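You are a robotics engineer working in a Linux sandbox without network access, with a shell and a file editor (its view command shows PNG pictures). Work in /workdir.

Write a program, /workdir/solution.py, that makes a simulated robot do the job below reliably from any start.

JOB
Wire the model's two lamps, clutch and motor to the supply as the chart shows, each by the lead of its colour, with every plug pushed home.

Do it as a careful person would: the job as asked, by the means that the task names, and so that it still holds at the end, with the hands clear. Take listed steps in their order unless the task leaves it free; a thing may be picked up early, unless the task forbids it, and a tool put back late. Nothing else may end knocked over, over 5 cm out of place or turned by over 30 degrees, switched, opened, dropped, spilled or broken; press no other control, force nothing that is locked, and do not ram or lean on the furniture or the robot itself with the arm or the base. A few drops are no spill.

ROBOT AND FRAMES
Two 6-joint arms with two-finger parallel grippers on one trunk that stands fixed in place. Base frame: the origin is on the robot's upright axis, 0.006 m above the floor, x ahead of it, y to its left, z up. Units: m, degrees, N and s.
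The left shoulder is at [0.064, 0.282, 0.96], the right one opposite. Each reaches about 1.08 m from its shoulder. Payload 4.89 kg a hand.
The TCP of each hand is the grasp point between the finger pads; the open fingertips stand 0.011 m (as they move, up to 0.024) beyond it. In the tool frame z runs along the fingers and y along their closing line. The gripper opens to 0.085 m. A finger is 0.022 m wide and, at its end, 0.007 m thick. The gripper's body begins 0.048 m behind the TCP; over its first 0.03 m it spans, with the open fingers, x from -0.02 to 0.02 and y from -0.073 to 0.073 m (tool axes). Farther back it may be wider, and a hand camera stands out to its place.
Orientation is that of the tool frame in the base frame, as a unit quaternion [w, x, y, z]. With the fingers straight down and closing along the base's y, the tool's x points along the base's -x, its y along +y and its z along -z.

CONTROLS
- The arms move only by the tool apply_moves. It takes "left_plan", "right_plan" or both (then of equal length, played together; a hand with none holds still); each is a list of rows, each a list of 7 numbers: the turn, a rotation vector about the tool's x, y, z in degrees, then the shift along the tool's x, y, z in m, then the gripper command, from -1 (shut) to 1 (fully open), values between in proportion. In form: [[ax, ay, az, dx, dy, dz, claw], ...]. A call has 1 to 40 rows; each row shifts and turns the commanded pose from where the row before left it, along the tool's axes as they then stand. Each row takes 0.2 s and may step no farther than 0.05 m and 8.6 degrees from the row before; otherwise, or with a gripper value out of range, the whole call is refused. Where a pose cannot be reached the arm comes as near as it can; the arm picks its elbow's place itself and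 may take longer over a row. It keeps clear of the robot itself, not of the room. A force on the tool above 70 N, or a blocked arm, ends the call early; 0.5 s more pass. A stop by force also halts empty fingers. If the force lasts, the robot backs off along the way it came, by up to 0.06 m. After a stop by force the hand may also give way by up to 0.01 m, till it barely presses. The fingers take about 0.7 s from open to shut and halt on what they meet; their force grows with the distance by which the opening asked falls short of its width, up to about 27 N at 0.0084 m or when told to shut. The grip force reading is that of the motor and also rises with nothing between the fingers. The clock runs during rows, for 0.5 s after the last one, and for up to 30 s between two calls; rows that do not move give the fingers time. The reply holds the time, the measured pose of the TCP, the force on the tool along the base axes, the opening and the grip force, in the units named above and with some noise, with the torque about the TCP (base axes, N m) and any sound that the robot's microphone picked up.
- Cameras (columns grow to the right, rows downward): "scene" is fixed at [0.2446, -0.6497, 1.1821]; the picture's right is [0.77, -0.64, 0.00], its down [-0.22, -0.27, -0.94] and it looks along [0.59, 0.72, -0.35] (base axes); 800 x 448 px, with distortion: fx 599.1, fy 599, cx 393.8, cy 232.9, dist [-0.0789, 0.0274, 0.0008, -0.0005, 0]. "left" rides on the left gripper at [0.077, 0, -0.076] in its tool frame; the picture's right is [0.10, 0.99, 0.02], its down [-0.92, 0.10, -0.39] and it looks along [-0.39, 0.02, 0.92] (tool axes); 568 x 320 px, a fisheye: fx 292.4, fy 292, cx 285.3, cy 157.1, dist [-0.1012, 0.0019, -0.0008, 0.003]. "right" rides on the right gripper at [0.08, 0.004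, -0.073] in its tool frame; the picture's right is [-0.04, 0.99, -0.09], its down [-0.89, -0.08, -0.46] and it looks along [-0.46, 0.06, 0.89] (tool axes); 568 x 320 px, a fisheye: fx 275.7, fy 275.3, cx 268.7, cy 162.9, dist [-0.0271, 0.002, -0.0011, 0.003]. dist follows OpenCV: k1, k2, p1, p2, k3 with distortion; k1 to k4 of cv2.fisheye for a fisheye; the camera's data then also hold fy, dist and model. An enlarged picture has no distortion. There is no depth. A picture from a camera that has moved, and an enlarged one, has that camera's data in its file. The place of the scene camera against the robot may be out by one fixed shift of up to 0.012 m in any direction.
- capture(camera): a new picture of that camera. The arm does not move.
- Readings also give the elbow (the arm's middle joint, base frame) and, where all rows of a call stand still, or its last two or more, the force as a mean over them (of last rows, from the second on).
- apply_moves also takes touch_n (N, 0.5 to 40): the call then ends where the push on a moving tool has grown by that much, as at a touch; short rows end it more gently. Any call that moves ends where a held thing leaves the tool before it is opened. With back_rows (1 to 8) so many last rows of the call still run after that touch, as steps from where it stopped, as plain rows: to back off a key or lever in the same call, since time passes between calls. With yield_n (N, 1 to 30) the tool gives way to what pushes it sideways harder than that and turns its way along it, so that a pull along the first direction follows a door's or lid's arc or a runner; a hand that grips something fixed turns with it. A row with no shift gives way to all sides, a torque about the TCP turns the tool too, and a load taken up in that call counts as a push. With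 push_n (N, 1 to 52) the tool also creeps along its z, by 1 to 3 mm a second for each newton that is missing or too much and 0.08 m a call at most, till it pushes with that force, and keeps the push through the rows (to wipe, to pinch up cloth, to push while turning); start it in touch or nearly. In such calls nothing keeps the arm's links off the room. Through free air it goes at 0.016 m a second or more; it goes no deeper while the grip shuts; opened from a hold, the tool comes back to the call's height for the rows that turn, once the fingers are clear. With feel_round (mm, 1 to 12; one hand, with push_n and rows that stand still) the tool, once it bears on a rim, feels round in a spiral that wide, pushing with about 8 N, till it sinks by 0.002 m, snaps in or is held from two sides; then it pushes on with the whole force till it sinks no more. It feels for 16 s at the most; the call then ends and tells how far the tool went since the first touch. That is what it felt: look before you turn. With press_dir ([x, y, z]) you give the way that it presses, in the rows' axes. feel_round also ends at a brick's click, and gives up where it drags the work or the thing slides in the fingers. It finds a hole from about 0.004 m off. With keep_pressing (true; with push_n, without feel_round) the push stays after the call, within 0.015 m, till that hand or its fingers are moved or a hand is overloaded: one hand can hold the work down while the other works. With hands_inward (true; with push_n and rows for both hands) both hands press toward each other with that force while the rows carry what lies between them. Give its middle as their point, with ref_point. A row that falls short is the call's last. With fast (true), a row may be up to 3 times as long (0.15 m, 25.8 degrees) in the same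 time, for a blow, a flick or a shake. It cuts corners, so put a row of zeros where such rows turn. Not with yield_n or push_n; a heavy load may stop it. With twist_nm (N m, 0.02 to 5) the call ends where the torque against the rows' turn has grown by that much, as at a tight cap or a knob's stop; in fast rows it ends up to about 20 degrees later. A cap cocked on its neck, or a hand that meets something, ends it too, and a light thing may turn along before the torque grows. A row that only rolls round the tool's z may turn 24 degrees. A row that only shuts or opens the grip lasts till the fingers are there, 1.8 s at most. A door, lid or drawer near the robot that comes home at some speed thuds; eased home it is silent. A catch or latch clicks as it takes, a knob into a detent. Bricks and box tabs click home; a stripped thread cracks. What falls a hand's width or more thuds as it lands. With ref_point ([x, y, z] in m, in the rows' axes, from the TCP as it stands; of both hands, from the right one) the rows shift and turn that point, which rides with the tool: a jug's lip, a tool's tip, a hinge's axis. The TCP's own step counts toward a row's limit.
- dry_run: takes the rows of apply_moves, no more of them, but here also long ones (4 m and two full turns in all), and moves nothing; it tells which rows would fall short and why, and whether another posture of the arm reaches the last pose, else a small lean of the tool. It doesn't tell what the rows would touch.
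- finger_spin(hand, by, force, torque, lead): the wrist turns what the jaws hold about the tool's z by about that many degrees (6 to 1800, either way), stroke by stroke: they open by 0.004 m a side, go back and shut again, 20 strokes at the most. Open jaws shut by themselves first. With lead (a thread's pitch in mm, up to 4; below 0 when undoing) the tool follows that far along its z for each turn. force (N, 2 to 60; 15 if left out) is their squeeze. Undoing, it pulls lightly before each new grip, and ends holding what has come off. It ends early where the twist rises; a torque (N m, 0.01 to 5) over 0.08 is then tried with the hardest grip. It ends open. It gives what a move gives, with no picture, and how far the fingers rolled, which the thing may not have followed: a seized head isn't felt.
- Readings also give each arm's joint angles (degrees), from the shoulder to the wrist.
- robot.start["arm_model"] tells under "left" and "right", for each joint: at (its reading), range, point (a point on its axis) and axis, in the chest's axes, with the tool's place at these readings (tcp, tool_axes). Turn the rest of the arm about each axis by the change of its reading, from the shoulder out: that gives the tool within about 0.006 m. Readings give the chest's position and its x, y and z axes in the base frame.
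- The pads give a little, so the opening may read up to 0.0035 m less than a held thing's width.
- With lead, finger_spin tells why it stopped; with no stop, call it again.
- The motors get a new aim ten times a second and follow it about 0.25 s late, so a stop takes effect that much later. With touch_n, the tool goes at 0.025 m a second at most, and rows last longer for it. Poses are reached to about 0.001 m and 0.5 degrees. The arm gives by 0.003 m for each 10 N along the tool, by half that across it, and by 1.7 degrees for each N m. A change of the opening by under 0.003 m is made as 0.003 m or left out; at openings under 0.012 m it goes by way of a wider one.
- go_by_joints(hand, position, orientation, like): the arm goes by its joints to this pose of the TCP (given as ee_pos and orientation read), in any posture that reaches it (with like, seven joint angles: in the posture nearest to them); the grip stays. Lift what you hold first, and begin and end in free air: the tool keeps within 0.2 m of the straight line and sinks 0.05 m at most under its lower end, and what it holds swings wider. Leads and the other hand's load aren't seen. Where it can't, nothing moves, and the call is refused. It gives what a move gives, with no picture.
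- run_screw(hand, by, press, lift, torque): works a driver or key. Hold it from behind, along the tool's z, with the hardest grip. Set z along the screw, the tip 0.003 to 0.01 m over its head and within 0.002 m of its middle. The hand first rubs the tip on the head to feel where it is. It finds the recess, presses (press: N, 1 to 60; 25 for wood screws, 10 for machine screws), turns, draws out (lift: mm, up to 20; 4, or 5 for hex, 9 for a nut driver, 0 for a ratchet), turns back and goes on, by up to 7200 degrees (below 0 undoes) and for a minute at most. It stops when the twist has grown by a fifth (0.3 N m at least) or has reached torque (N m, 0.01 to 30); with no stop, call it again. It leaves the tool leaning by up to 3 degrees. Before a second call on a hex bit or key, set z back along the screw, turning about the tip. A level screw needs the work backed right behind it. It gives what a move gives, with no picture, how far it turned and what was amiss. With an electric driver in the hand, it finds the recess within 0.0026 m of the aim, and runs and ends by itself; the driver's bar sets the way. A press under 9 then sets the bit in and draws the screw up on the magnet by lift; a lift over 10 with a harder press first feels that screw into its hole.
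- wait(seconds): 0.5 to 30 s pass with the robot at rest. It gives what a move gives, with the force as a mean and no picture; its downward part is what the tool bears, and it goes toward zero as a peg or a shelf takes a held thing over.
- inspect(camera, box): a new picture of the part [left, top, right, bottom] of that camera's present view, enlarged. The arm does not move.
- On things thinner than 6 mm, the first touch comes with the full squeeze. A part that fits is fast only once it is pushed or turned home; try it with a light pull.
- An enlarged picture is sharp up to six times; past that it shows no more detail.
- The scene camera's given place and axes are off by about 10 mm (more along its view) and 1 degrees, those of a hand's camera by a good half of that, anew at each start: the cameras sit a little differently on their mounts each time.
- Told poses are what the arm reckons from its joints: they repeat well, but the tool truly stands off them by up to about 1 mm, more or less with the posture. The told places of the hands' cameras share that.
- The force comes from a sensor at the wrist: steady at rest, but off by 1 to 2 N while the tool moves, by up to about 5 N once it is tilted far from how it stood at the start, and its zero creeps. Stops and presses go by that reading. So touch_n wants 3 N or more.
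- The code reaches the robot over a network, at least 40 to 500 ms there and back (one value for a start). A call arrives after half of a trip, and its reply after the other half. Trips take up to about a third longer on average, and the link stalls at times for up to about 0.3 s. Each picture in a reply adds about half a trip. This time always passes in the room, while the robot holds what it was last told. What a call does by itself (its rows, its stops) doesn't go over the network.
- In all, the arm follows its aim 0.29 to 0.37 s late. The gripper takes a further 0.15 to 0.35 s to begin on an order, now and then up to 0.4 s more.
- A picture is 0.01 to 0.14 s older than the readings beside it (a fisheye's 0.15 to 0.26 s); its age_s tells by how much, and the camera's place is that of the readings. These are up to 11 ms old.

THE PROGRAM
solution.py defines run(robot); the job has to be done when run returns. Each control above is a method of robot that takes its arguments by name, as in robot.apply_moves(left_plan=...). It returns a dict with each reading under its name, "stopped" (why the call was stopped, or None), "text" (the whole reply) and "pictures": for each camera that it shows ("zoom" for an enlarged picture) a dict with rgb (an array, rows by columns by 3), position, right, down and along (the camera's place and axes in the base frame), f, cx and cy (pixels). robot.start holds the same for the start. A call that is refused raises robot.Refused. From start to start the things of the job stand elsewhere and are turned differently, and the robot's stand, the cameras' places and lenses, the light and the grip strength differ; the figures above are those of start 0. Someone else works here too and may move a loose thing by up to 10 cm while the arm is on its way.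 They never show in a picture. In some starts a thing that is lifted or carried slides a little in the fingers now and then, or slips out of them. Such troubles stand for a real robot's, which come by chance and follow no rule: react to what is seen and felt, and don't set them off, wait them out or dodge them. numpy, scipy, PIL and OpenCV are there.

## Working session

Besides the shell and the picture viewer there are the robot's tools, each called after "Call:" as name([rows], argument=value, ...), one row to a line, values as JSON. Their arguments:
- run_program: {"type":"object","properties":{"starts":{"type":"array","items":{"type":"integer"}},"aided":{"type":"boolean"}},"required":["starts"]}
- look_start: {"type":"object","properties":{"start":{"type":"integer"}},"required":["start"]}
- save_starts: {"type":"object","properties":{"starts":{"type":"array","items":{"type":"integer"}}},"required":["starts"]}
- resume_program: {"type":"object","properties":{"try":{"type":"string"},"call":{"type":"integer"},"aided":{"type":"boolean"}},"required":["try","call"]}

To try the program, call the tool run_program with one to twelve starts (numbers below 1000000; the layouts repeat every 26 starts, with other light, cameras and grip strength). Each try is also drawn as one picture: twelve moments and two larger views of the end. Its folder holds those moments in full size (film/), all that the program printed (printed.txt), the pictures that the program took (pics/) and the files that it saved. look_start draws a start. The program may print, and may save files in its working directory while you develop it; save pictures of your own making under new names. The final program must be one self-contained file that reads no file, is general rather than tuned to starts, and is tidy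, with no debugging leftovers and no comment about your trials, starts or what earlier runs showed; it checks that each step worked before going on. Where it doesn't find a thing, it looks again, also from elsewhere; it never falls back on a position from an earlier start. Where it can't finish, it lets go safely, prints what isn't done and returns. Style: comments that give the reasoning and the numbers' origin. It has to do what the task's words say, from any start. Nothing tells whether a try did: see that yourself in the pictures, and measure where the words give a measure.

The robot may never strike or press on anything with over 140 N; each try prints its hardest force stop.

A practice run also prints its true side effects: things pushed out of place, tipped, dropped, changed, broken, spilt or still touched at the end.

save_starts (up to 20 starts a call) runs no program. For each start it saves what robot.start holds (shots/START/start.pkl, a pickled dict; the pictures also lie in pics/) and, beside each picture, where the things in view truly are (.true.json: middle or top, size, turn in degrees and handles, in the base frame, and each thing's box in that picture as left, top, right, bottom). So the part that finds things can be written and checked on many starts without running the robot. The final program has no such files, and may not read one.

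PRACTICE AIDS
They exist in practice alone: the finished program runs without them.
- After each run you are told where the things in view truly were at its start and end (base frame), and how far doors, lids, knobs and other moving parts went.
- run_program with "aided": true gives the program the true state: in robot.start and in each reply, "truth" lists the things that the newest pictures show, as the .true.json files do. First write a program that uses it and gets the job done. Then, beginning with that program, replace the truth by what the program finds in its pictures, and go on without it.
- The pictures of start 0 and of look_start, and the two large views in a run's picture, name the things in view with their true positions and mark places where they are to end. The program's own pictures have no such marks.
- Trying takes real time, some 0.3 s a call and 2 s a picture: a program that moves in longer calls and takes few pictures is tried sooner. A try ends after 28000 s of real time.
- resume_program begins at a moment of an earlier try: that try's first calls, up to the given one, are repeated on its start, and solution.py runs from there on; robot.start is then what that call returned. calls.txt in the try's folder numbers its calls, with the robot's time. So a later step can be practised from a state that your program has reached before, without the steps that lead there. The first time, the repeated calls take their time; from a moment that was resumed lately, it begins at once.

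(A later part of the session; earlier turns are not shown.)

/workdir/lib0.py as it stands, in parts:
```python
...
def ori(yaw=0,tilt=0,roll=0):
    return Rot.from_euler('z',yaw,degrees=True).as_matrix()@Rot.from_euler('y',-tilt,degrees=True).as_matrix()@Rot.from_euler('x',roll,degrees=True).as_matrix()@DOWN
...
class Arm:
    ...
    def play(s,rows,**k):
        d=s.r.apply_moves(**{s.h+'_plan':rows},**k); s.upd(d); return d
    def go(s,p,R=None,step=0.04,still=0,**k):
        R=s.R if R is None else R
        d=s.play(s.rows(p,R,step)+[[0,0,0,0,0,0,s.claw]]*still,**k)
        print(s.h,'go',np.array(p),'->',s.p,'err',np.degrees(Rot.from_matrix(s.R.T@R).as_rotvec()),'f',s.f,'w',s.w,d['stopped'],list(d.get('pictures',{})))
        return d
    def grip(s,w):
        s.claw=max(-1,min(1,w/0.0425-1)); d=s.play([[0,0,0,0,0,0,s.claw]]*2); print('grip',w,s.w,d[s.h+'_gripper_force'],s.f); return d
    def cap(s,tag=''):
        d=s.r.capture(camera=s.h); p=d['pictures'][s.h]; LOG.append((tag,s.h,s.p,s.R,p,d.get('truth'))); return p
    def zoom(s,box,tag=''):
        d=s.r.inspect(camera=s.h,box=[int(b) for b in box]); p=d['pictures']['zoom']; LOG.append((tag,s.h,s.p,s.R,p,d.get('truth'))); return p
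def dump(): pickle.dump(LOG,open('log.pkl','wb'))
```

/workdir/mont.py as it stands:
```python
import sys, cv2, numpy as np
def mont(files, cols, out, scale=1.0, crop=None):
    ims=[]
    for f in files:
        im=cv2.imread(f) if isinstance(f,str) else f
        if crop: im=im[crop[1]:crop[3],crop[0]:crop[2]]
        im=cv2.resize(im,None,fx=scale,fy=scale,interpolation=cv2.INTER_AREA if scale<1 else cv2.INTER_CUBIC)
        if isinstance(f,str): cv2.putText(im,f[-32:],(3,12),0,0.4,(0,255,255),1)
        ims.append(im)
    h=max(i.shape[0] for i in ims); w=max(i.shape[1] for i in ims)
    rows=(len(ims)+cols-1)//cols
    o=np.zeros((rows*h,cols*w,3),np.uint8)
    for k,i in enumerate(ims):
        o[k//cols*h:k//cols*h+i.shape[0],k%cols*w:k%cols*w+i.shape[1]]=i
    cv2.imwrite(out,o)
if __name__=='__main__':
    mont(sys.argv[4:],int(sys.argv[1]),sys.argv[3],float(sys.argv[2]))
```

View /workdir/tmp/m1.png

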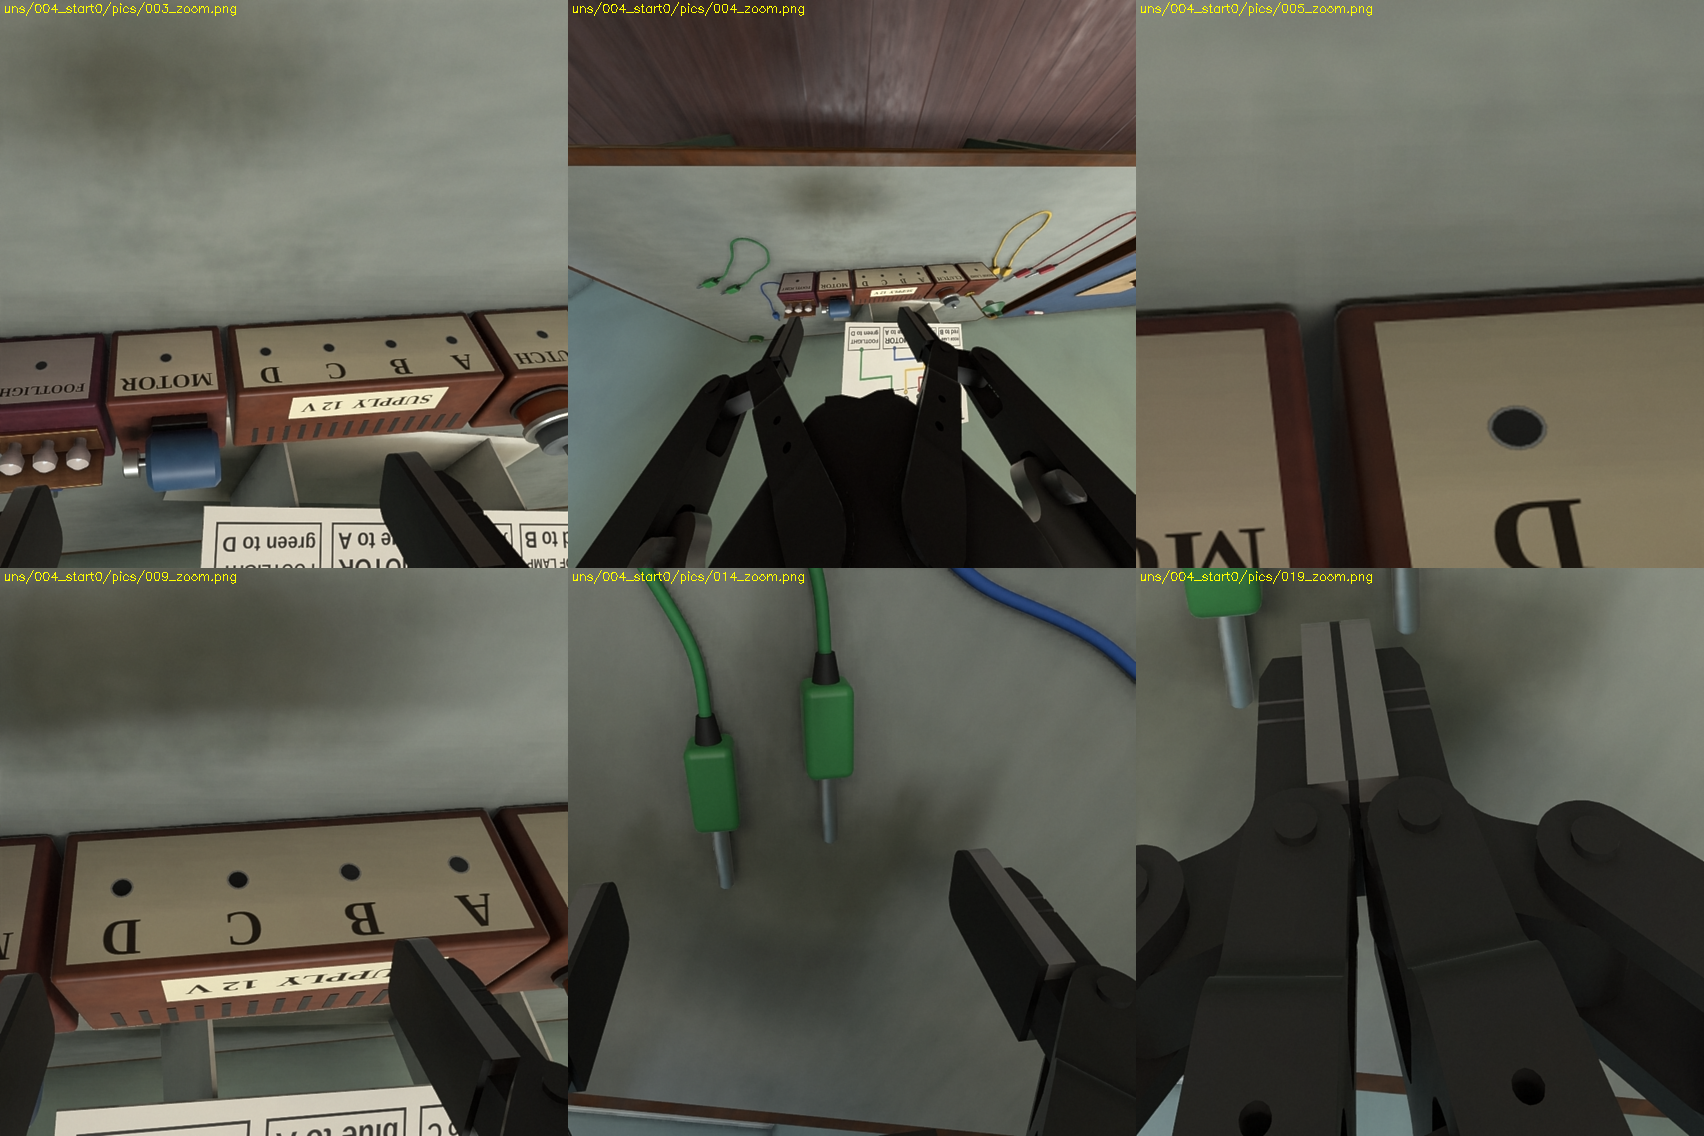

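View /workdir/tmp/m2.png

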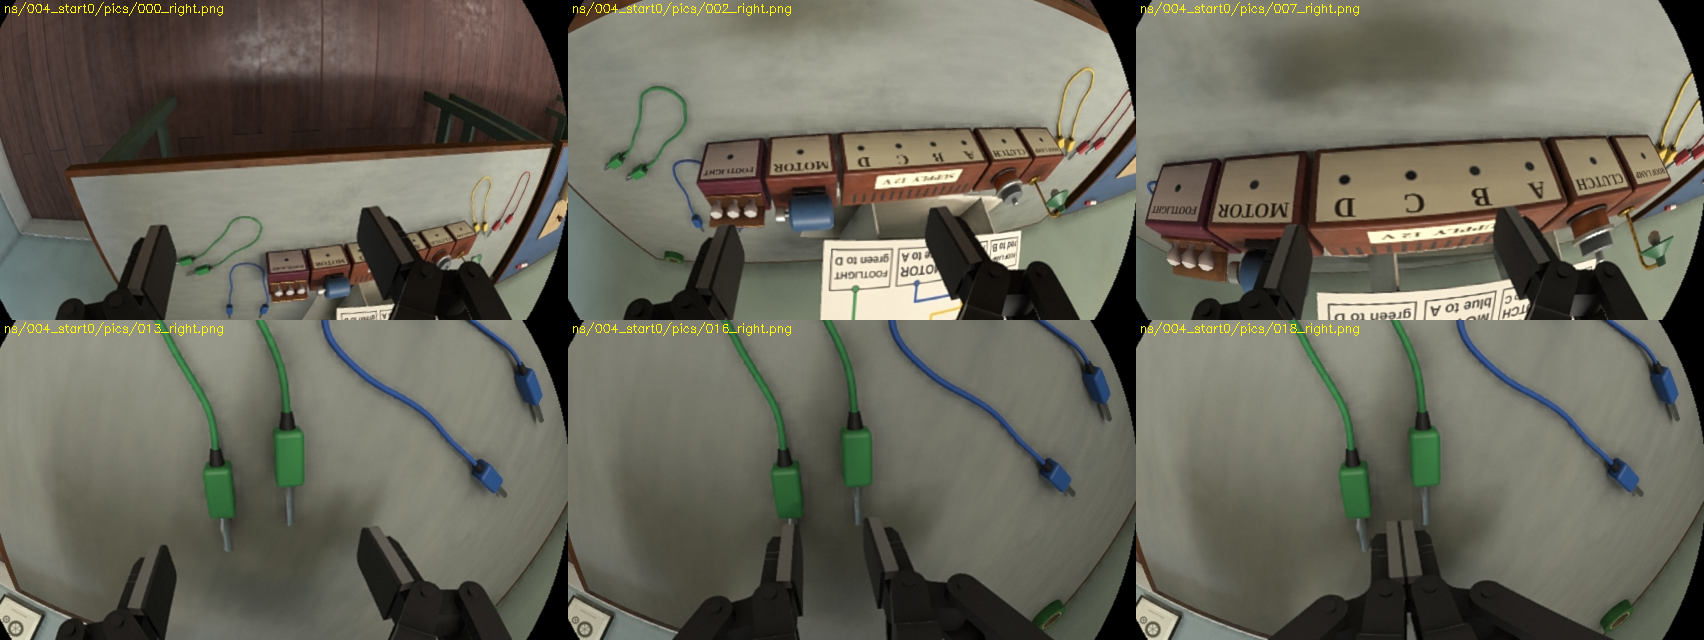

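```bash
cd /workdir; cat > t1.py <<'E'
from lib0 import *
L=pickle.load(open('runs/004_start0/log.pkl','rb'))
def ray(p,u,v):
    x=(u-p['cx'])/p['f']; y=(v-p['cy'])/p.get('fy',p['f'])
    if p.get('model')=='fisheye':
        x,y=cv2.fisheye.undistortPoints(np.array([[[x,y]]],float),np.eye(3),np.array(p['dist']))[0,0]
    d=x*p['right']+y*p['down']+p['along']; return d/np.linalg.norm(d)
def tri(obs):
    A=np.zeros((3,3));b=np.zeros(3)
    for p,u,v in obs:
        d=ray(p,u,v);M=np.eye(3)-np.outer(d,d);A+=M;b+=M@p['position']
    return np.linalg.solve(A,b)
a=L[0][4]; b=L[4][4]
for (u,v),(u2,v2) in zip([(265,351),(329,347),(391,344),(452,340)],[(122,319),(238,311),(350,304),(458,296)]):
    print(tri([(a,u,v),(b,u2,v2)]))
import json
c=json.load(open('runs/004_start0/pics/002_right.json')); c={k:np.array(v) if isinstance(v,list) else v for k,v in c.items()}
e=L[3][4]
for (u,v),(u2,v2) in zip([(730-568,157),(800-568,152),(861-568,147),(898-568,146),(933-568,144),(965-568,143),(1009-568,140),(1046-568,139)],[(1178-1136,188),(1254-1136,184),(1344-1136,179),(1410-1136,175),(1474-1136,171),(1529-1136,166),(1593-1136,160),(1643-1136,155)]):
    print(tri([(c,u,v),(e,u2,v2)]))
z=L[6][4]
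def onz(p,u,v,h):
    d=ray(p,u,v); return p['position']+d*(h-p['position'][2])/d[2]
for u,v,h in [(830,842,.742),(828,778,.75),(828,688,.75),(825,653,.742),(804,730,.75),(853,730,.75),(821,810,.742),(837,810,.742)]:
    print(onz(z,u-568,v-568,h))
E
python3 t1.py
```

```text
[0.8549 0.0025 0.7593]
[0.8544 0.0477 0.7605]
[0.8567 0.0931 0.7603]
[0.8599 0.1401 0.7588]
[ 0.8524 -0.1504  0.7587]
[ 0.8535 -0.067   0.7592]
[0.8515 0.0025 0.761 ]
[0.8549 0.047  0.7604]
[0.8536 0.0913 0.7623]
[0.8604 0.1409 0.7587]
[0.8721 0.2279 0.751 ]
[0.8846 0.3351 0.7442]
[ 0.9086 -0.3728  0.742 ]
[ 0.8964 -0.3447  0.75  ]
[ 0.8866 -0.3175  0.75  ]
[ 0.8842 -0.3099  0.742 ]
[ 0.8841 -0.3315  0.75  ]
[ 0.8982 -0.3275  0.75  ]
[ 0.901  -0.3608  0.742 ]
[ 0.9064 -0.3594  0.742 ]
```

```bash
cd /workdir; cat lib0.py > solution.py; cat >> solution.py <<'E'
def proj(p,X):
    d=np.array(X)-p['position']; c=np.array([d@p['right'],d@p['down'],d@p['along']])
    if p.get('model')=='fisheye':
        x,y=cv2.fisheye.distortPoints(np.array([[c[:2]/c[2]]]),np.eye(3),np.array(p['dist']))[0,0]
    else: x,y=c[:2]/c[2]
    return x*p['f']+p['cx'],y*p['f']+p['cy']
def run(robot):
    L=Arm(robot,'left'); R=Arm(robot,'right')
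    sc=robot.start['pictures']['scene']
    def scz(X,h=60):
        u,v=proj(sc,X); d=robot.inspect(camera='scene',box=[int(max(0,u-h)),int(max(0,v-h)),int(min(800,u+h)),int(min(448,v+h))])
        print([ (t['centre'],t.get('yaw'),t.get('tilt')) for t in d['truth'] if t['name']=='green plug'])
    R.claw=-0.62
    R.go([0.75,-0.35,0.80],ori(0,0))
    d=R.go([0.75,-0.35,0.74],ori(0,0),touch_n=4); print(d['text'][:300])
    R.claw=0.032/0.0425-1
    R.go([0.75,-0.35,0.80],ori(0,0))
    yaw=-69; a=np.array([np.cos(np.radians(yaw)),np.sin(np.radians(yaw)),0])
    c=np.array([0.893,-0.35,0.742])-0.0145*a
    M=ori(yaw,15); tcp=c-M[:,2]*0.0205
    R.go(tcp+[0,0,0.04],M); R.go(tcp+[0,0,0.04],M)
    R.go(tcp,M,touch_n=4)
    R.zoom([200,150,340,290]); scz(c)
    R.grip(0); R.zoom([200,150,340,290]); scz(c)
    R.go(tcp+[0,0,0.04],M); R.zoom([200,150,340,290]); scz(c+[0,0,0.04])
    M=ori(0,15)
    S=np.array([0.853,0.0025,0.761])
    pre=S-[0.0305+0.0145+0.01,0,0]-M[:,2]*0.0205
    R.go([0.77,-0.22,0.82],M,step=0.02)
    R.go(pre+[-0.02,0,0.03],M,step=0.02)
    R.go(pre,M); R.go(pre,M)
    R.cap(); R.zoom([200,150,340,290]); scz(S,80); robot.capture(camera='scene')
    dump()
E
```

```text
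(no output)
```

Call:
run_program(starts=[0], aided=true)

```text
start 0: the program ran to its end; ended at 26 s after 22 calls; force stops 0; side effects: tr green lead a is still touched; picture: runs/005_start0/film.png
truly, at the start (base frame, m): red lead middle [0.814, 0.564, 0.737]; red plug middle [0.921, 0.555, 0.742], turned -128.0 degrees; red plug middle [0.931, 0.489, 0.742], turned -119.0 degrees; yellow lead middle [0.802, 0.36, 0.737]; yellow plug middle [0.916, 0.435, 0.742], turned -62.0 degrees; yellow plug middle [0.904, 0.393, 0.742], turned -49.0 degrees; blue lead middle [0.949, -0.245, 0.737]; blue plug middle [1.073, -0.219, 0.742], turned -109.0 degrees; blue plug middle [1.065, -0.305, 0.742], turned -99.0 degrees; green lead middle [0.813, -0.263, 0.737]; green plug middle [0.893, -0.35, 0.742], turned -159.0 degrees; green plug middle [0.861, -0.38, 0.742], turned -160.0 degrees
truly, at the end (base frame, m): red lead middle [0.814, 0.564, 0.737]; red plug middle [0.921, 0.555, 0.742], turned -128.0 degrees; red plug middle [0.931, 0.489, 0.742], turned -119.0 degrees; yellow lead middle [0.802, 0.36, 0.737]; yellow plug middle [0.916, 0.435, 0.742], turned -62.0 degrees; yellow plug middle [0.904, 0.393, 0.742], turned -49.0 degrees; blue lead middle [0.949, -0.245, 0.737]; blue plug middle [1.073, -0.219, 0.742], turned -109.0 degrees; blue plug middle [1.065, -0.305, 0.742], turned -99.0 degrees; green lead middle [0.687, -0.066, 0.741]; green plug middle [0.812, 0.002, 0.762], turned -90.0 degrees; green plug middle [0.766, -0.2, 0.742], turned -149.0 degrees; wiring chart middle [1.118, 0.122, 0.913], turned -106.0 degrees
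right go [ 0.75 -0.35  0.8 ] -> [ 0.75   -0.3497  0.8001] err [ 0.1146 -0.2292  0.    ] f [0.1 0.3 0.1] w 0.016 None []
right go [ 0.75 -0.35  0.74] -> [ 0.7498 -0.3498  0.758 ] err [ 0.     -0.1146  0.    ] f [0.1 0.1 0.6] w 0.016 stopped in row 2 (right hand): the force on the tool changed by as much as was asked; the commanded pose now lies on the row's line, as far along as the tool got []
time_s: 5.6
left_ee_pos: [0.6178, 0.3018, 1.0444]
left_orientation: [0.0, 0.0, 1.0, -0.001]
left_contact_force: [-0.3, 0.7, 0.6]
left_moment: [-0.1, -0.04, 0.0]
left_width: 0.0851
left_gripper_force: 0.0
left_joint angles: [-1.7, 9.9, 0.0, 93.7, 103.7, 89.9, -1.7]
left_elbow: [0.133, 0.4151, 1.3789]
right go [ 0.75 -0.35  0.8 ] -> [ 0.7504 -0.3499  0.7998] err [0.     0.1146 0.    ] f [ 0.2  0.1 -0.2] w 0.032 None []
right go [ 0.8859 -0.3315  0.8018] -> [ 0.8858 -0.3315  0.8024] err [-0.0492 -0.0517 -0.0403] f [ 0.1 -0.3 -0.4] w 0.032 None []
right go [ 0.8859 -0.3315  0.8018] -> [ 0.8854 -0.3312  0.8022] err [ 0.1087 -0.0224 -0.0611] f [ 0.2 -0.4 -0.2] w 0.032 None []
right go [ 0.8859 -0.3315  0.7618] -> [ 0.8864 -0.3323  0.7609] err [ 0.1087 -0.0224 -0.0611] f [ 0.6 -0.3 -0.3] w 0.032 None []
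[([0.893, -0.35, 0.742], -159.0, 90), ([0.861, -0.38, 0.742], -160.0, 90)]
grip 0 0.016 26.9 [ 0.6 -0.2 -0.2]
[([0.893, -0.35, 0.742], -159.0, 90), ([0.861, -0.38, 0.742], -160.0, 90)]
right go [ 0.8859 -0.3315  0.8018] -> [ 0.8856 -0.3316  0.8015] err [ 0.1087 -0.0224 -0.0611] f [ 0.4 -0.5 -1. ] w 0.016 None []
[([0.892, -0.349, 0.783], -159.0, 90), ([0.861, -0.38, 0.742], -160.0, 90)]
right go [ 0.77 -0.22  0.82] -> [ 0.7698 -0.2193  0.8205] err [-0.1285 -0.0681 -0.0986] f [ 0.6 -1.   0.4] w 0.016 None []
right go [0.7727 0.0025 0.8108] -> [0.7718 0.0025 0.8102] err [-0.0837 -0.0681  0.2421] f [-0.1 -0.6  0.2] w 0.016 None []
right go [0.7927 0.0025 0.7808] -> [0.7926 0.002  0.7805] err [ 0.0448 -0.0681  0.3407] f [ 0.  -0.2  0.5] w 0.016 None []
right go [0.7927 0.0025 0.7808] -> [0.793  0.0025 0.781 ] err [-0.2421 -0.0681 -0.0837] f [-0.4 -1.   1.1] w 0.016 None []
[([0.812, 0.002, 0.762], -90.0, 90), ([0.766, -0.2, 0.742], -149.0, 90)]
```

```bash
cd /workdir; python3 mont.py 4 0.75 tmp/m1.png runs/005_start0/pics/*zoom*.png; ls runs/005_start0/pics/*.png
```

```text
runs/005_start0/pics/000_left.png
runs/005_start0/pics/000_right.png
runs/005_start0/pics/000_scene.png
runs/005_start0/pics/009_zoom.png
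runs/005_start0/pics/010_zoom.png
runs/005_start0/pics/012_zoom.png
runs/005_start0/pics/013_zoom.png
runs/005_start0/pics/016_zoom.png
runs/005_start0/pics/017_zoom.png
runs/005_start0/pics/023_right.png
runs/005_start0/pics/024_zoom.png
runs/005_start0/pics/025_zoom.png
runs/005_start0/pics/026_scene.png
```

View /workdir/tmp/m1.png

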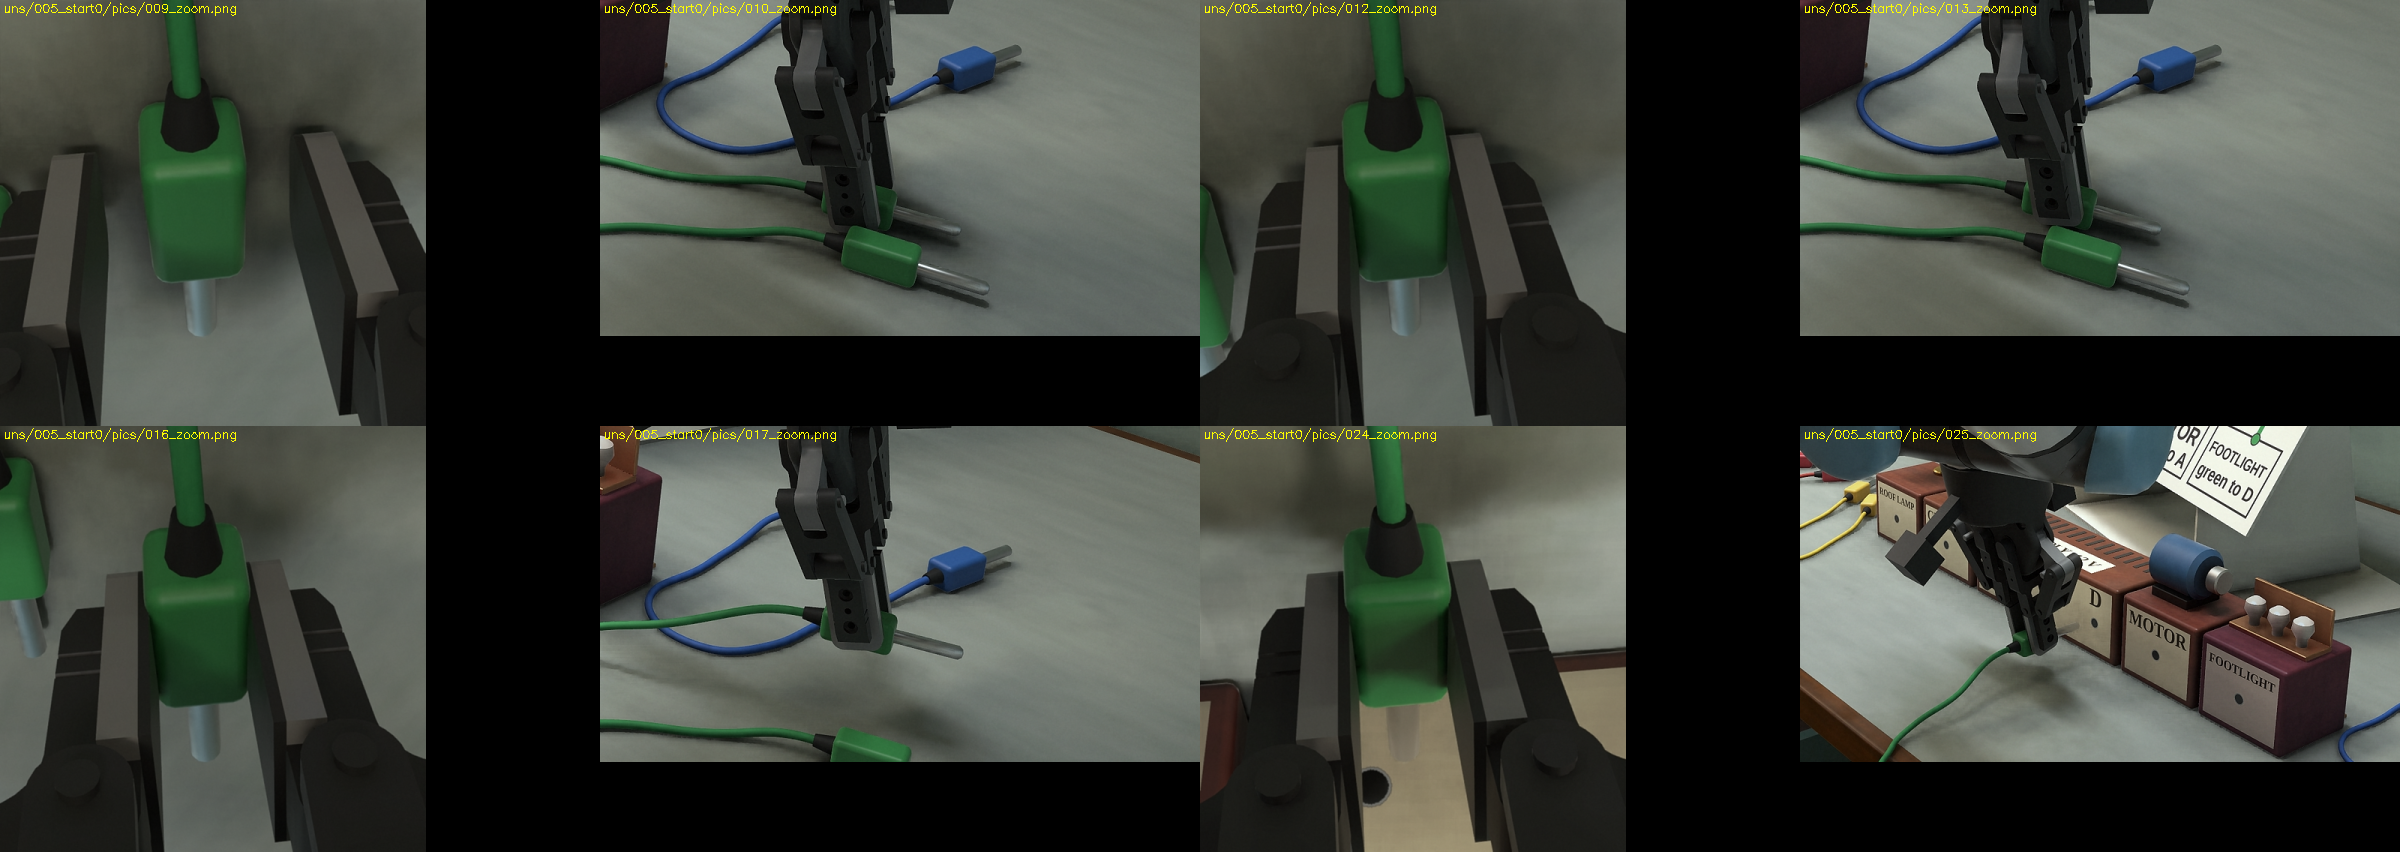

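View /workdir/runs/005_start0/film.png

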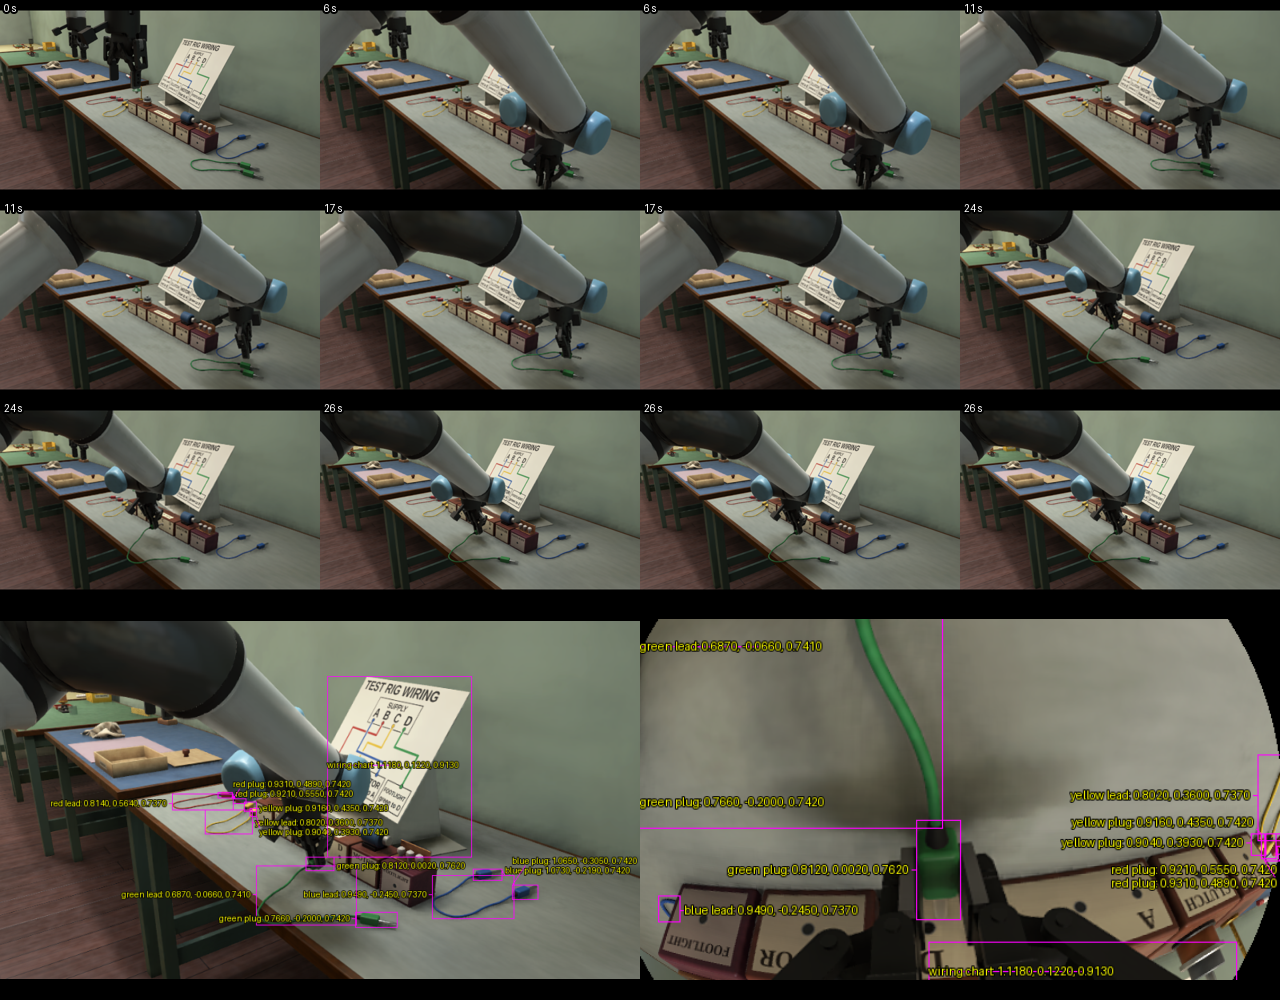

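```bash
cd /workdir; cat >> lib0.py <<'E'
def proj(p,X):
    d=np.array(X)-p['position']; c=np.array([d@p['right'],d@p['down'],d@p['along']])
    if p.get('model')=='fisheye':
        x,y=cv2.fisheye.distortPoints(np.array([[c[:2]/c[2]]]),np.eye(3),np.array(p['dist']))[0,0]
    else: x,y=c[:2]/c[2]
    return x*p['f']+p['cx'],y*p['f']+p['cy']
def extra(d):
    return [l for l in d['text'].split('\n') if not l.startswith(('left','right_','chest','time_s','right joints'))]
E
cat lib0.py > solution.py; cat >> solution.py <<'E'
def run(robot):
    L=Arm(robot,'left') if 'left_ee_pos' in robot.start else None
    robot.start=robot.wait(seconds=0.5)
    R=Arm(robot,'right'); R.claw=-1
    def tr(d): print('   ',[ (t['centre'],t.get('yaw'),t.get('tilt')) for t in d['truth'] if t['name']=='green plug'][:1],extra(d),d['right_moment'])
    def scz(): robot.inspect(camera='scene',box=[370,250,470,330])
    M=ori(0,15)
    p=np.array([0.793,-0.0035,0.781])
    R.go(p,M); R.zoom([200,150,340,290])
    d=R.go(p+[0.05,0,0],M,touch_n=4); tr(d); R.zoom([200,150,340,290]); scz()
    a=(M.T@[1,0,0]).tolist()
    d=R.play([[0,0,0,0,0,0,-1]]*10,push_n=20,feel_round=4,press_dir=a); print(R.p,R.f,d['time_s']); tr(d)
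    R.zoom([200,150,340,290]); scz()
    for i in range(5):
        d=R.play([[0,0,0,*(np.array(a)*0.001),-1]]+[[0,0,0,0,0,0,-1]]*3); print(R.p,R.f,d['time_s']); tr(d)
    R.zoom([200,150,340,290]); scz()
    dump()
E
```

```text
(no output)
```

Call:
resume_program(try="runs/005_start0", call=18, aided=true)

```text
start 0: the program ran to its end; ended at 44 s after 16 calls; force stops 0; side effects: tr green lead a is still touched; picture: runs/006_start0/film.png
truly, at the start (base frame, m): red lead middle [0.814, 0.564, 0.737]; red plug middle [0.921, 0.555, 0.742], turned -128.0 degrees; red plug middle [0.931, 0.489, 0.742], turned -119.0 degrees; yellow lead middle [0.802, 0.36, 0.737]; yellow plug middle [0.916, 0.435, 0.742], turned -62.0 degrees; yellow plug middle [0.904, 0.393, 0.742], turned -49.0 degrees; blue lead middle [0.949, -0.245, 0.737]; blue plug middle [1.073, -0.219, 0.742], turned -109.0 degrees; blue plug middle [1.065, -0.305, 0.742], turned -99.0 degrees; green lead middle [0.813, -0.263, 0.737]; green plug middle [0.893, -0.35, 0.742], turned -159.0 degrees; green plug middle [0.861, -0.38, 0.742], turned -160.0 degrees
truly, at the end (base frame, m): red lead middle [0.814, 0.564, 0.737]; red plug middle [0.921, 0.555, 0.742], turned -128.0 degrees; red plug middle [0.931, 0.489, 0.742], turned -119.0 degrees; yellow lead middle [0.802, 0.36, 0.737]; yellow plug middle [0.916, 0.435, 0.742], turned -62.0 degrees; yellow plug middle [0.904, 0.393, 0.742], turned -49.0 degrees; blue lead middle [0.949, -0.245, 0.737]; blue plug middle [1.073, -0.219, 0.742], turned -109.0 degrees; blue plug middle [1.065, -0.305, 0.742], turned -99.0 degrees; green lead middle [0.706, -0.059, 0.743]; green plug middle [0.845, -0.005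, 0.764], turned -92.0 degrees; green plug middle [0.766, -0.2, 0.742], turned -151.0 degrees; wiring chart middle [1.118, 0.122, 0.913], turned -106.0 degrees
right go [ 0.793  -0.0035  0.781 ] -> [ 0.7931 -0.0033  0.7811] err [-0.1286  0.0605 -0.0987] f [ 0.1 -0.6  0.9] w 0.016 None []
right go [ 0.843  -0.0035  0.781 ] -> [ 0.8042 -0.0036  0.7817] err [ 0.0837  0.2877 -0.2422] f [-0.8 -1.4  1.6] w 0.016 stopped in row 1 (right hand): the force on the tool changed by as much as was asked; the commanded pose now lies on the row's line, as far along as the tool got []
    [([0.823, -0.004, 0.762], -90.0, 91)] ["stopped in row 1 (right hand): the force on the tool changed by as much as was asked; the commanded pose now lies on the row's line, as far along as the tool got"] [0.06, -0.03, -0.02]
[ 0.8268 -0.0046  0.7834] [-0.5  0.3  0.8] 34.7
    [([0.845, -0.006, 0.764], -91.0, 89)] ['the right tool went since the first touch: [0.0227, -0.0012, 0.0021]', 'stopped in row 10 (right hand): it sank and bears again, or is held from two sides; the commanded pose is now the measured one'] [0.07, -0.04, 0.06]
[ 0.8268 -0.0045  0.7834] [-0.4 -0.8  1.1] 36.7
    [([0.845, -0.006, 0.764], -92.0, 89)] [] [0.11, -0.06, 0.04]
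[ 0.8268 -0.0045  0.7835] [-4.1 -1.5  1.1] 38.3
    [([0.845, -0.005, 0.764], -92.0, 89)] [] [0.08, -0.01, 0.01]
[ 0.8269 -0.0045  0.7835] [-7.8 -1.3  2.3] 39.9
    [([0.845, -0.006, 0.764], -91.0, 89)] [] [0.1, 0.07, 0.02]
[ 0.8269 -0.0044  0.7836] [-12.8  -2.5   3.1] 41.5
    [([0.845, -0.005, 0.764], -92.0, 89)] [] [0.07, 0.03, -0.04]
[ 0.827  -0.0044  0.7836] [-15.   -4.9   4.2] 43.1
    [([0.845, -0.005, 0.764], -92.0, 89)] [] [0.04, 0.03, 0.0]
```

```bash
cd /workdir; python3 mont.py 4 0.6 tmp/m1.png runs/006_start0/pics/*zoom*.png
```

```text
(no output)
```

View /workdir/tmp/m1.png

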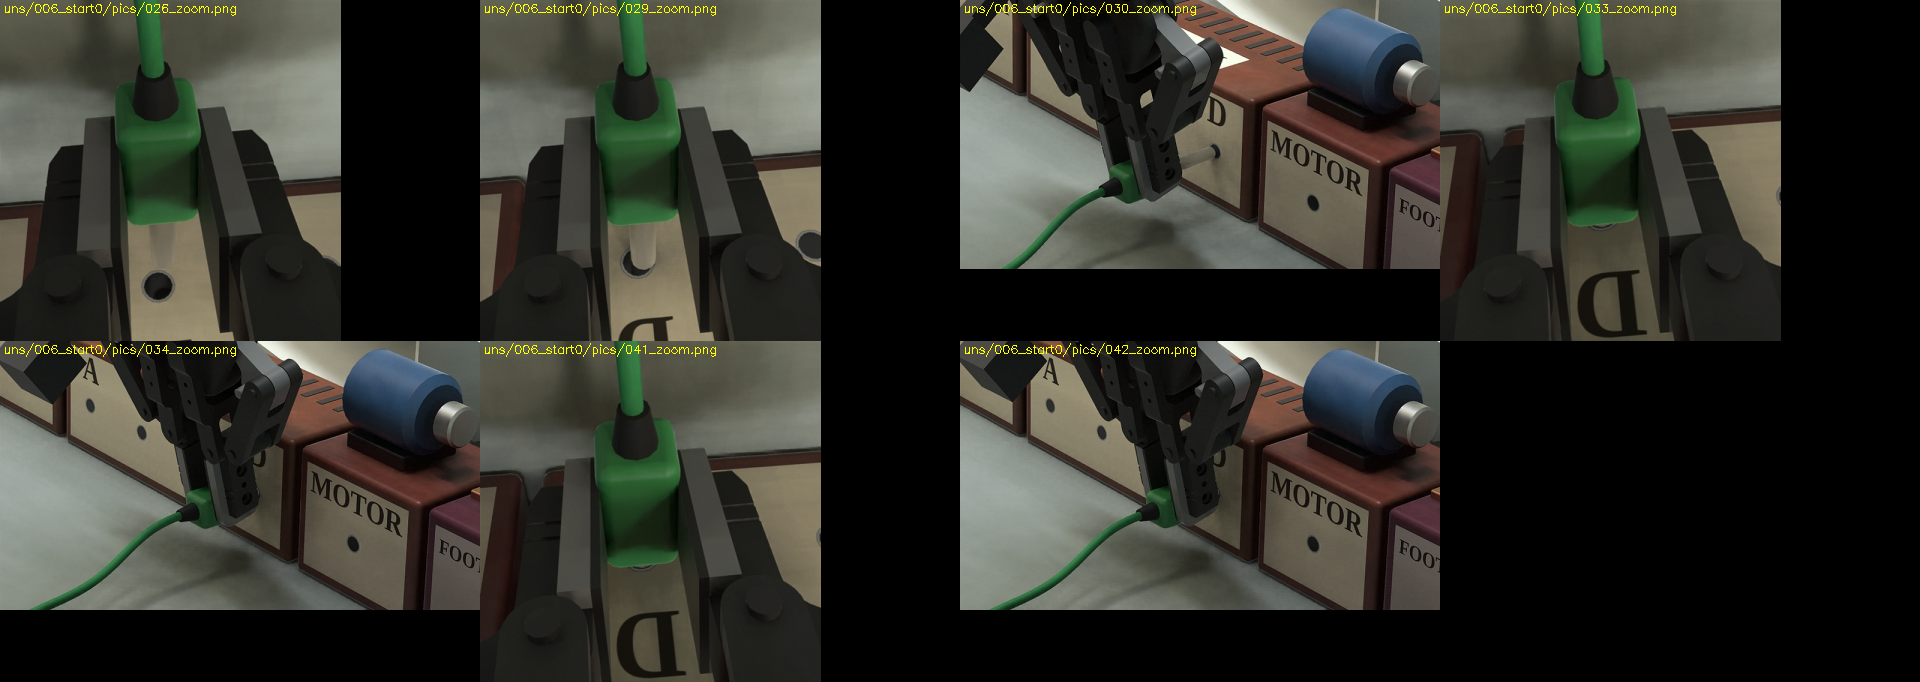

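```bash
cd /workdir; cat runs/006_start0/calls.txt | tail -5; cat lib0.py > solution.py; cat >> solution.py <<'E'
def run(robot):
    robot.start=robot.wait(seconds=0.5)
    R=Arm(robot,'right'); R.claw=-1
    def tr(d): print(R.p,R.f,[ (t['centre'],t.get('yaw'),t.get('tilt')) for t in d['truth'] if t['name']=='green plug'][:1],extra(d),d['right_moment'])
    def scz(): robot.inspect(camera='scene',box=[370,250,470,330])
    M=ori(0,15)
    a=(M.T@[1,0,0]).tolist()
    for i in range(14):
        d=R.play([[0,0,0,*(np.array(a)*0.001),-1]]+[[0,0,0,0,0,0,-1]]*3); tr(d)
        if R.f[0]<-48: break
    R.zoom([200,150,340,290]); scz()
    for i in range(16):
        d=R.play([[0,0,0,*(np.array(a)*-0.002),-1]]+[[0,0,0,0,0,0,-1]]*3); tr(d)
    R.zoom([200,150,340,290]); scz()
    dump()
E
```

```text
30 39.9 s apply_moves
31 41.5 s apply_moves
32 43.1 s apply_moves
33 43.2 s inspect
34 43.4 s inspect
```

Call:
resume_program(try="runs/006_start0", call=32, aided=true)

```text
start 0: the program ran to its end; ended at 93 s after 35 calls; force stops 0; side effects: tr green lead a is still touched; picture: runs/007_start0/film.png
truly, at the start (base frame, m): red lead middle [0.814, 0.564, 0.737]; red plug middle [0.921, 0.555, 0.742], turned -128.0 degrees; red plug middle [0.931, 0.489, 0.742], turned -119.0 degrees; yellow lead middle [0.802, 0.36, 0.737]; yellow plug middle [0.916, 0.435, 0.742], turned -62.0 degrees; yellow plug middle [0.904, 0.393, 0.742], turned -49.0 degrees; blue lead middle [0.949, -0.245, 0.737]; blue plug middle [1.073, -0.219, 0.742], turned -109.0 degrees; blue plug middle [1.065, -0.305, 0.742], turned -99.0 degrees; green lead middle [0.813, -0.263, 0.737]; green plug middle [0.893, -0.35, 0.742], turned -159.0 degrees; green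 plug middle [0.861, -0.38, 0.742], turned -160.0 degrees
truly, at the end (base frame, m): red lead middle [0.814, 0.564, 0.737]; red plug middle [0.921, 0.555, 0.742], turned -128.0 degrees; red plug middle [0.931, 0.489, 0.742], turned -119.0 degrees; yellow lead middle [0.802, 0.36, 0.737]; yellow plug middle [0.916, 0.435, 0.742], turned -62.0 degrees; yellow plug middle [0.904, 0.393, 0.742], turned -49.0 degrees; blue lead middle [0.949, -0.245, 0.737]; blue plug middle [1.073, -0.219, 0.742], turned -109.0 degrees; blue plug middle [1.065, -0.305, 0.742], turned -99.0 degrees; green lead middle [0.7, -0.06, 0.742]; green plug middle [0.831, -0.005, 0.763], turned -91.0 degrees; green plug middle [0.765, -0.2, 0.742], turned -155.0 degrees; wiring chart middle [1.118, 0.122, 0.913], turned -106.0 degrees
] [-16.1  -3.1   4.6] [([0.852, -0.006, 0.764], -92.0, 89)] [] [0.01, -0.03, -0.01]
[ 0.8339 -0.0043  0.7832] [-17.3  -3.4   5. ] [([0.852, -0.006, 0.764], -92.0, 89)] [] [-0.01, 0.03, -0.03]
[ 0.834  -0.0043  0.7832] [-21.2  -4.2   6.1] [([0.852, -0.006, 0.764], -92.0, 89)] [] [0.0, 0.07, -0.04]
[ 0.8342 -0.0042  0.783 ] [-25.3  -5.2   6.4] [([0.852, -0.006, 0.764], -92.0, 89)] [] [-0.03, 0.17, -0.07]
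[ 0.8345 -0.0046  0.7828] [-27.3  -4.5   6.3] [([0.852, -0.006, 0.763], -92.0, 90)] [] [-0.01, 0.24, -0.06]
[ 0.8347 -0.0045  0.7827] [-30.   -6.5   6.9] [([0.852, -0.006, 0.763], -92.0, 90)] [] [-0.05, 0.35, -0.08]
[ 0.8348 -0.0046  0.7827] [-31.7  -5.6   7. ] [([0.852, -0.006, 0.763], -91.0, 90)] [] [-0.04, 0.42, -0.06]
[ 0.8356 -0.0046  0.7825] [-33.4  -6.4   7.5] [([0.852, -0.006, 0.763], -91.0, 90)] [] [0.0, 0.57, -0.05]
[ 0.8355 -0.0047  0.7825] [-26.6  -4.4   4.8] [([0.852, -0.006, 0.763], -91.0, 90)] [] [0.06, 0.51, -0.02]
[ 0.8354 -0.0047  0.7823] [-20.1  -4.4   3.7] [([0.852, -0.006, 0.763], -91.0, 91)] [] [0.08, 0.45, 0.0]
[ 0.8353 -0.0047  0.7822] [-15.1  -3.    3.6] [([0.852, -0.006, 0.763], -91.0, 91)] [] [0.06, 0.45, 0.01]
[ 0.8353 -0.0047  0.7822] [-7.9 -2.7  2.8] [([0.852, -0.006, 0.763], -91.0, 91)] [] [0.11, 0.41, 0.02]
[ 0.8352 -0.0048  0.7822] [-2.7 -1.4  2.5] [([0.852, -0.006, 0.763], -91.0, 91)] [] [0.15, 0.42, 0.05]
[ 0.8351 -0.0048  0.7821] [4.8 0.6 0.4] [([0.852, -0.006, 0.763], -91.0, 91)] [] [0.16, 0.31, 0.07]
[ 0.8351 -0.0049  0.7821] [ 9.4  1.7 -0.4] [([0.852, -0.006, 0.763], -91.0, 91)] [] [0.18, 0.23, 0.1]
[ 0.8348 -0.0049  0.7821] [16.1  2.1 -1.5] [([0.852, -0.006, 0.763], -91.0, 91)] [] [0.21, 0.0, 0.12]
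[ 0.8329 -0.0048  0.7823] [14.4  2.1 -2.2] [([0.85, -0.006, 0.763], -91.0, 91)] [] [0.11, -0.06, 0.16]
[ 0.831  -0.005   0.7822] [13.9  2.  -2.3] [([0.848, -0.006, 0.763], -91.0, 91)] [] [0.13, -0.02, 0.14]
[ 0.8288 -0.0048  0.7821] [13.8  2.5 -1.1] [([0.846, -0.006, 0.763], -91.0, 91)] [] [0.11, -0.08, 0.15]
[ 0.8258 -0.0049  0.7822] [12.6  1.8 -3.2] [([0.843, -0.006, 0.763], -91.0, 91)] [] [0.14, -0.04, 0.17]
[ 0.8217 -0.0044  0.7824] [ 4.4 -0.9 -1.3] [([0.838, -0.005, 0.763], -91.0, 90)] [] [0.03, 0.05, 0.0]
[ 0.8191 -0.0043  0.7822] [ 4.6 -1.1  0.1] [([0.836, -0.005, 0.763], -91.0, 91)] [] [0.15, 0.0, 0.04]
[ 0.8173 -0.0046  0.7823] [ 4.5  0.5 -1.6] [([0.834, -0.005, 0.763], -91.0, 90)] [] [0.12, 0.09, 0.08]
[ 0.8144 -0.004   0.7824] [ 1.1 -1.7  0.7] [([0.831, -0.005, 0.763], -91.0, 90)] ['heard: pop'] [0.09, 0.07, 0.0]
```

```bash
cd /workdir; head -8 runs/007_start0/printed.txt;  python3 mont.py 4 0.6 tmp/m1.png runs/007_start0/pics/*zoom*.png
```

```text
[ 0.8276 -0.0043  0.7833] [-15.1  -3.5   4.1] [([0.845, -0.006, 0.764], -92.0, 89)] [] [0.04, 0.04, -0.06]
[ 0.8286 -0.0045  0.7834] [-14.8  -3.3   4.4] [([0.847, -0.006, 0.764], -92.0, 89)] [] [0.05, 0.08, -0.03]
[ 0.83   -0.0045  0.7835] [-14.5  -3.3   4.6] [([0.848, -0.006, 0.764], -92.0, 89)] [] [0.07, 0.07, -0.02]
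[ 0.8309 -0.0044  0.7833] [-14.6  -3.    4.4] [([0.849, -0.006, 0.764], -92.0, 89)] [] [0.04, 0.03, -0.04]
[ 0.8323 -0.0046  0.7832] [-14.3  -3.2   4.6] [([0.85, -0.006, 0.764], -92.0, 89)] [] [0.06, 0.12, -0.01]
[ 0.8331 -0.0044  0.7834] [-14.6  -3.1   4.7] [([0.851, -0.006, 0.764], -92.0, 89)] ['heard: snap'] [0.05, 0.08, -0.02]
[ 0.8339 -0.0043  0.7832] [-16.1  -3.1   4.6] [([0.852, -0.006, 0.764], -92.0, 89)] [] [0.01, -0.03, -0.01]
[ 0.8339 -0.0043  0.7832] [-17.3  -3.4   5. ] [([0.852, -0.006, 0.764], -92.0, 89)] [] [-0.01, 0.03, -0.03]
```

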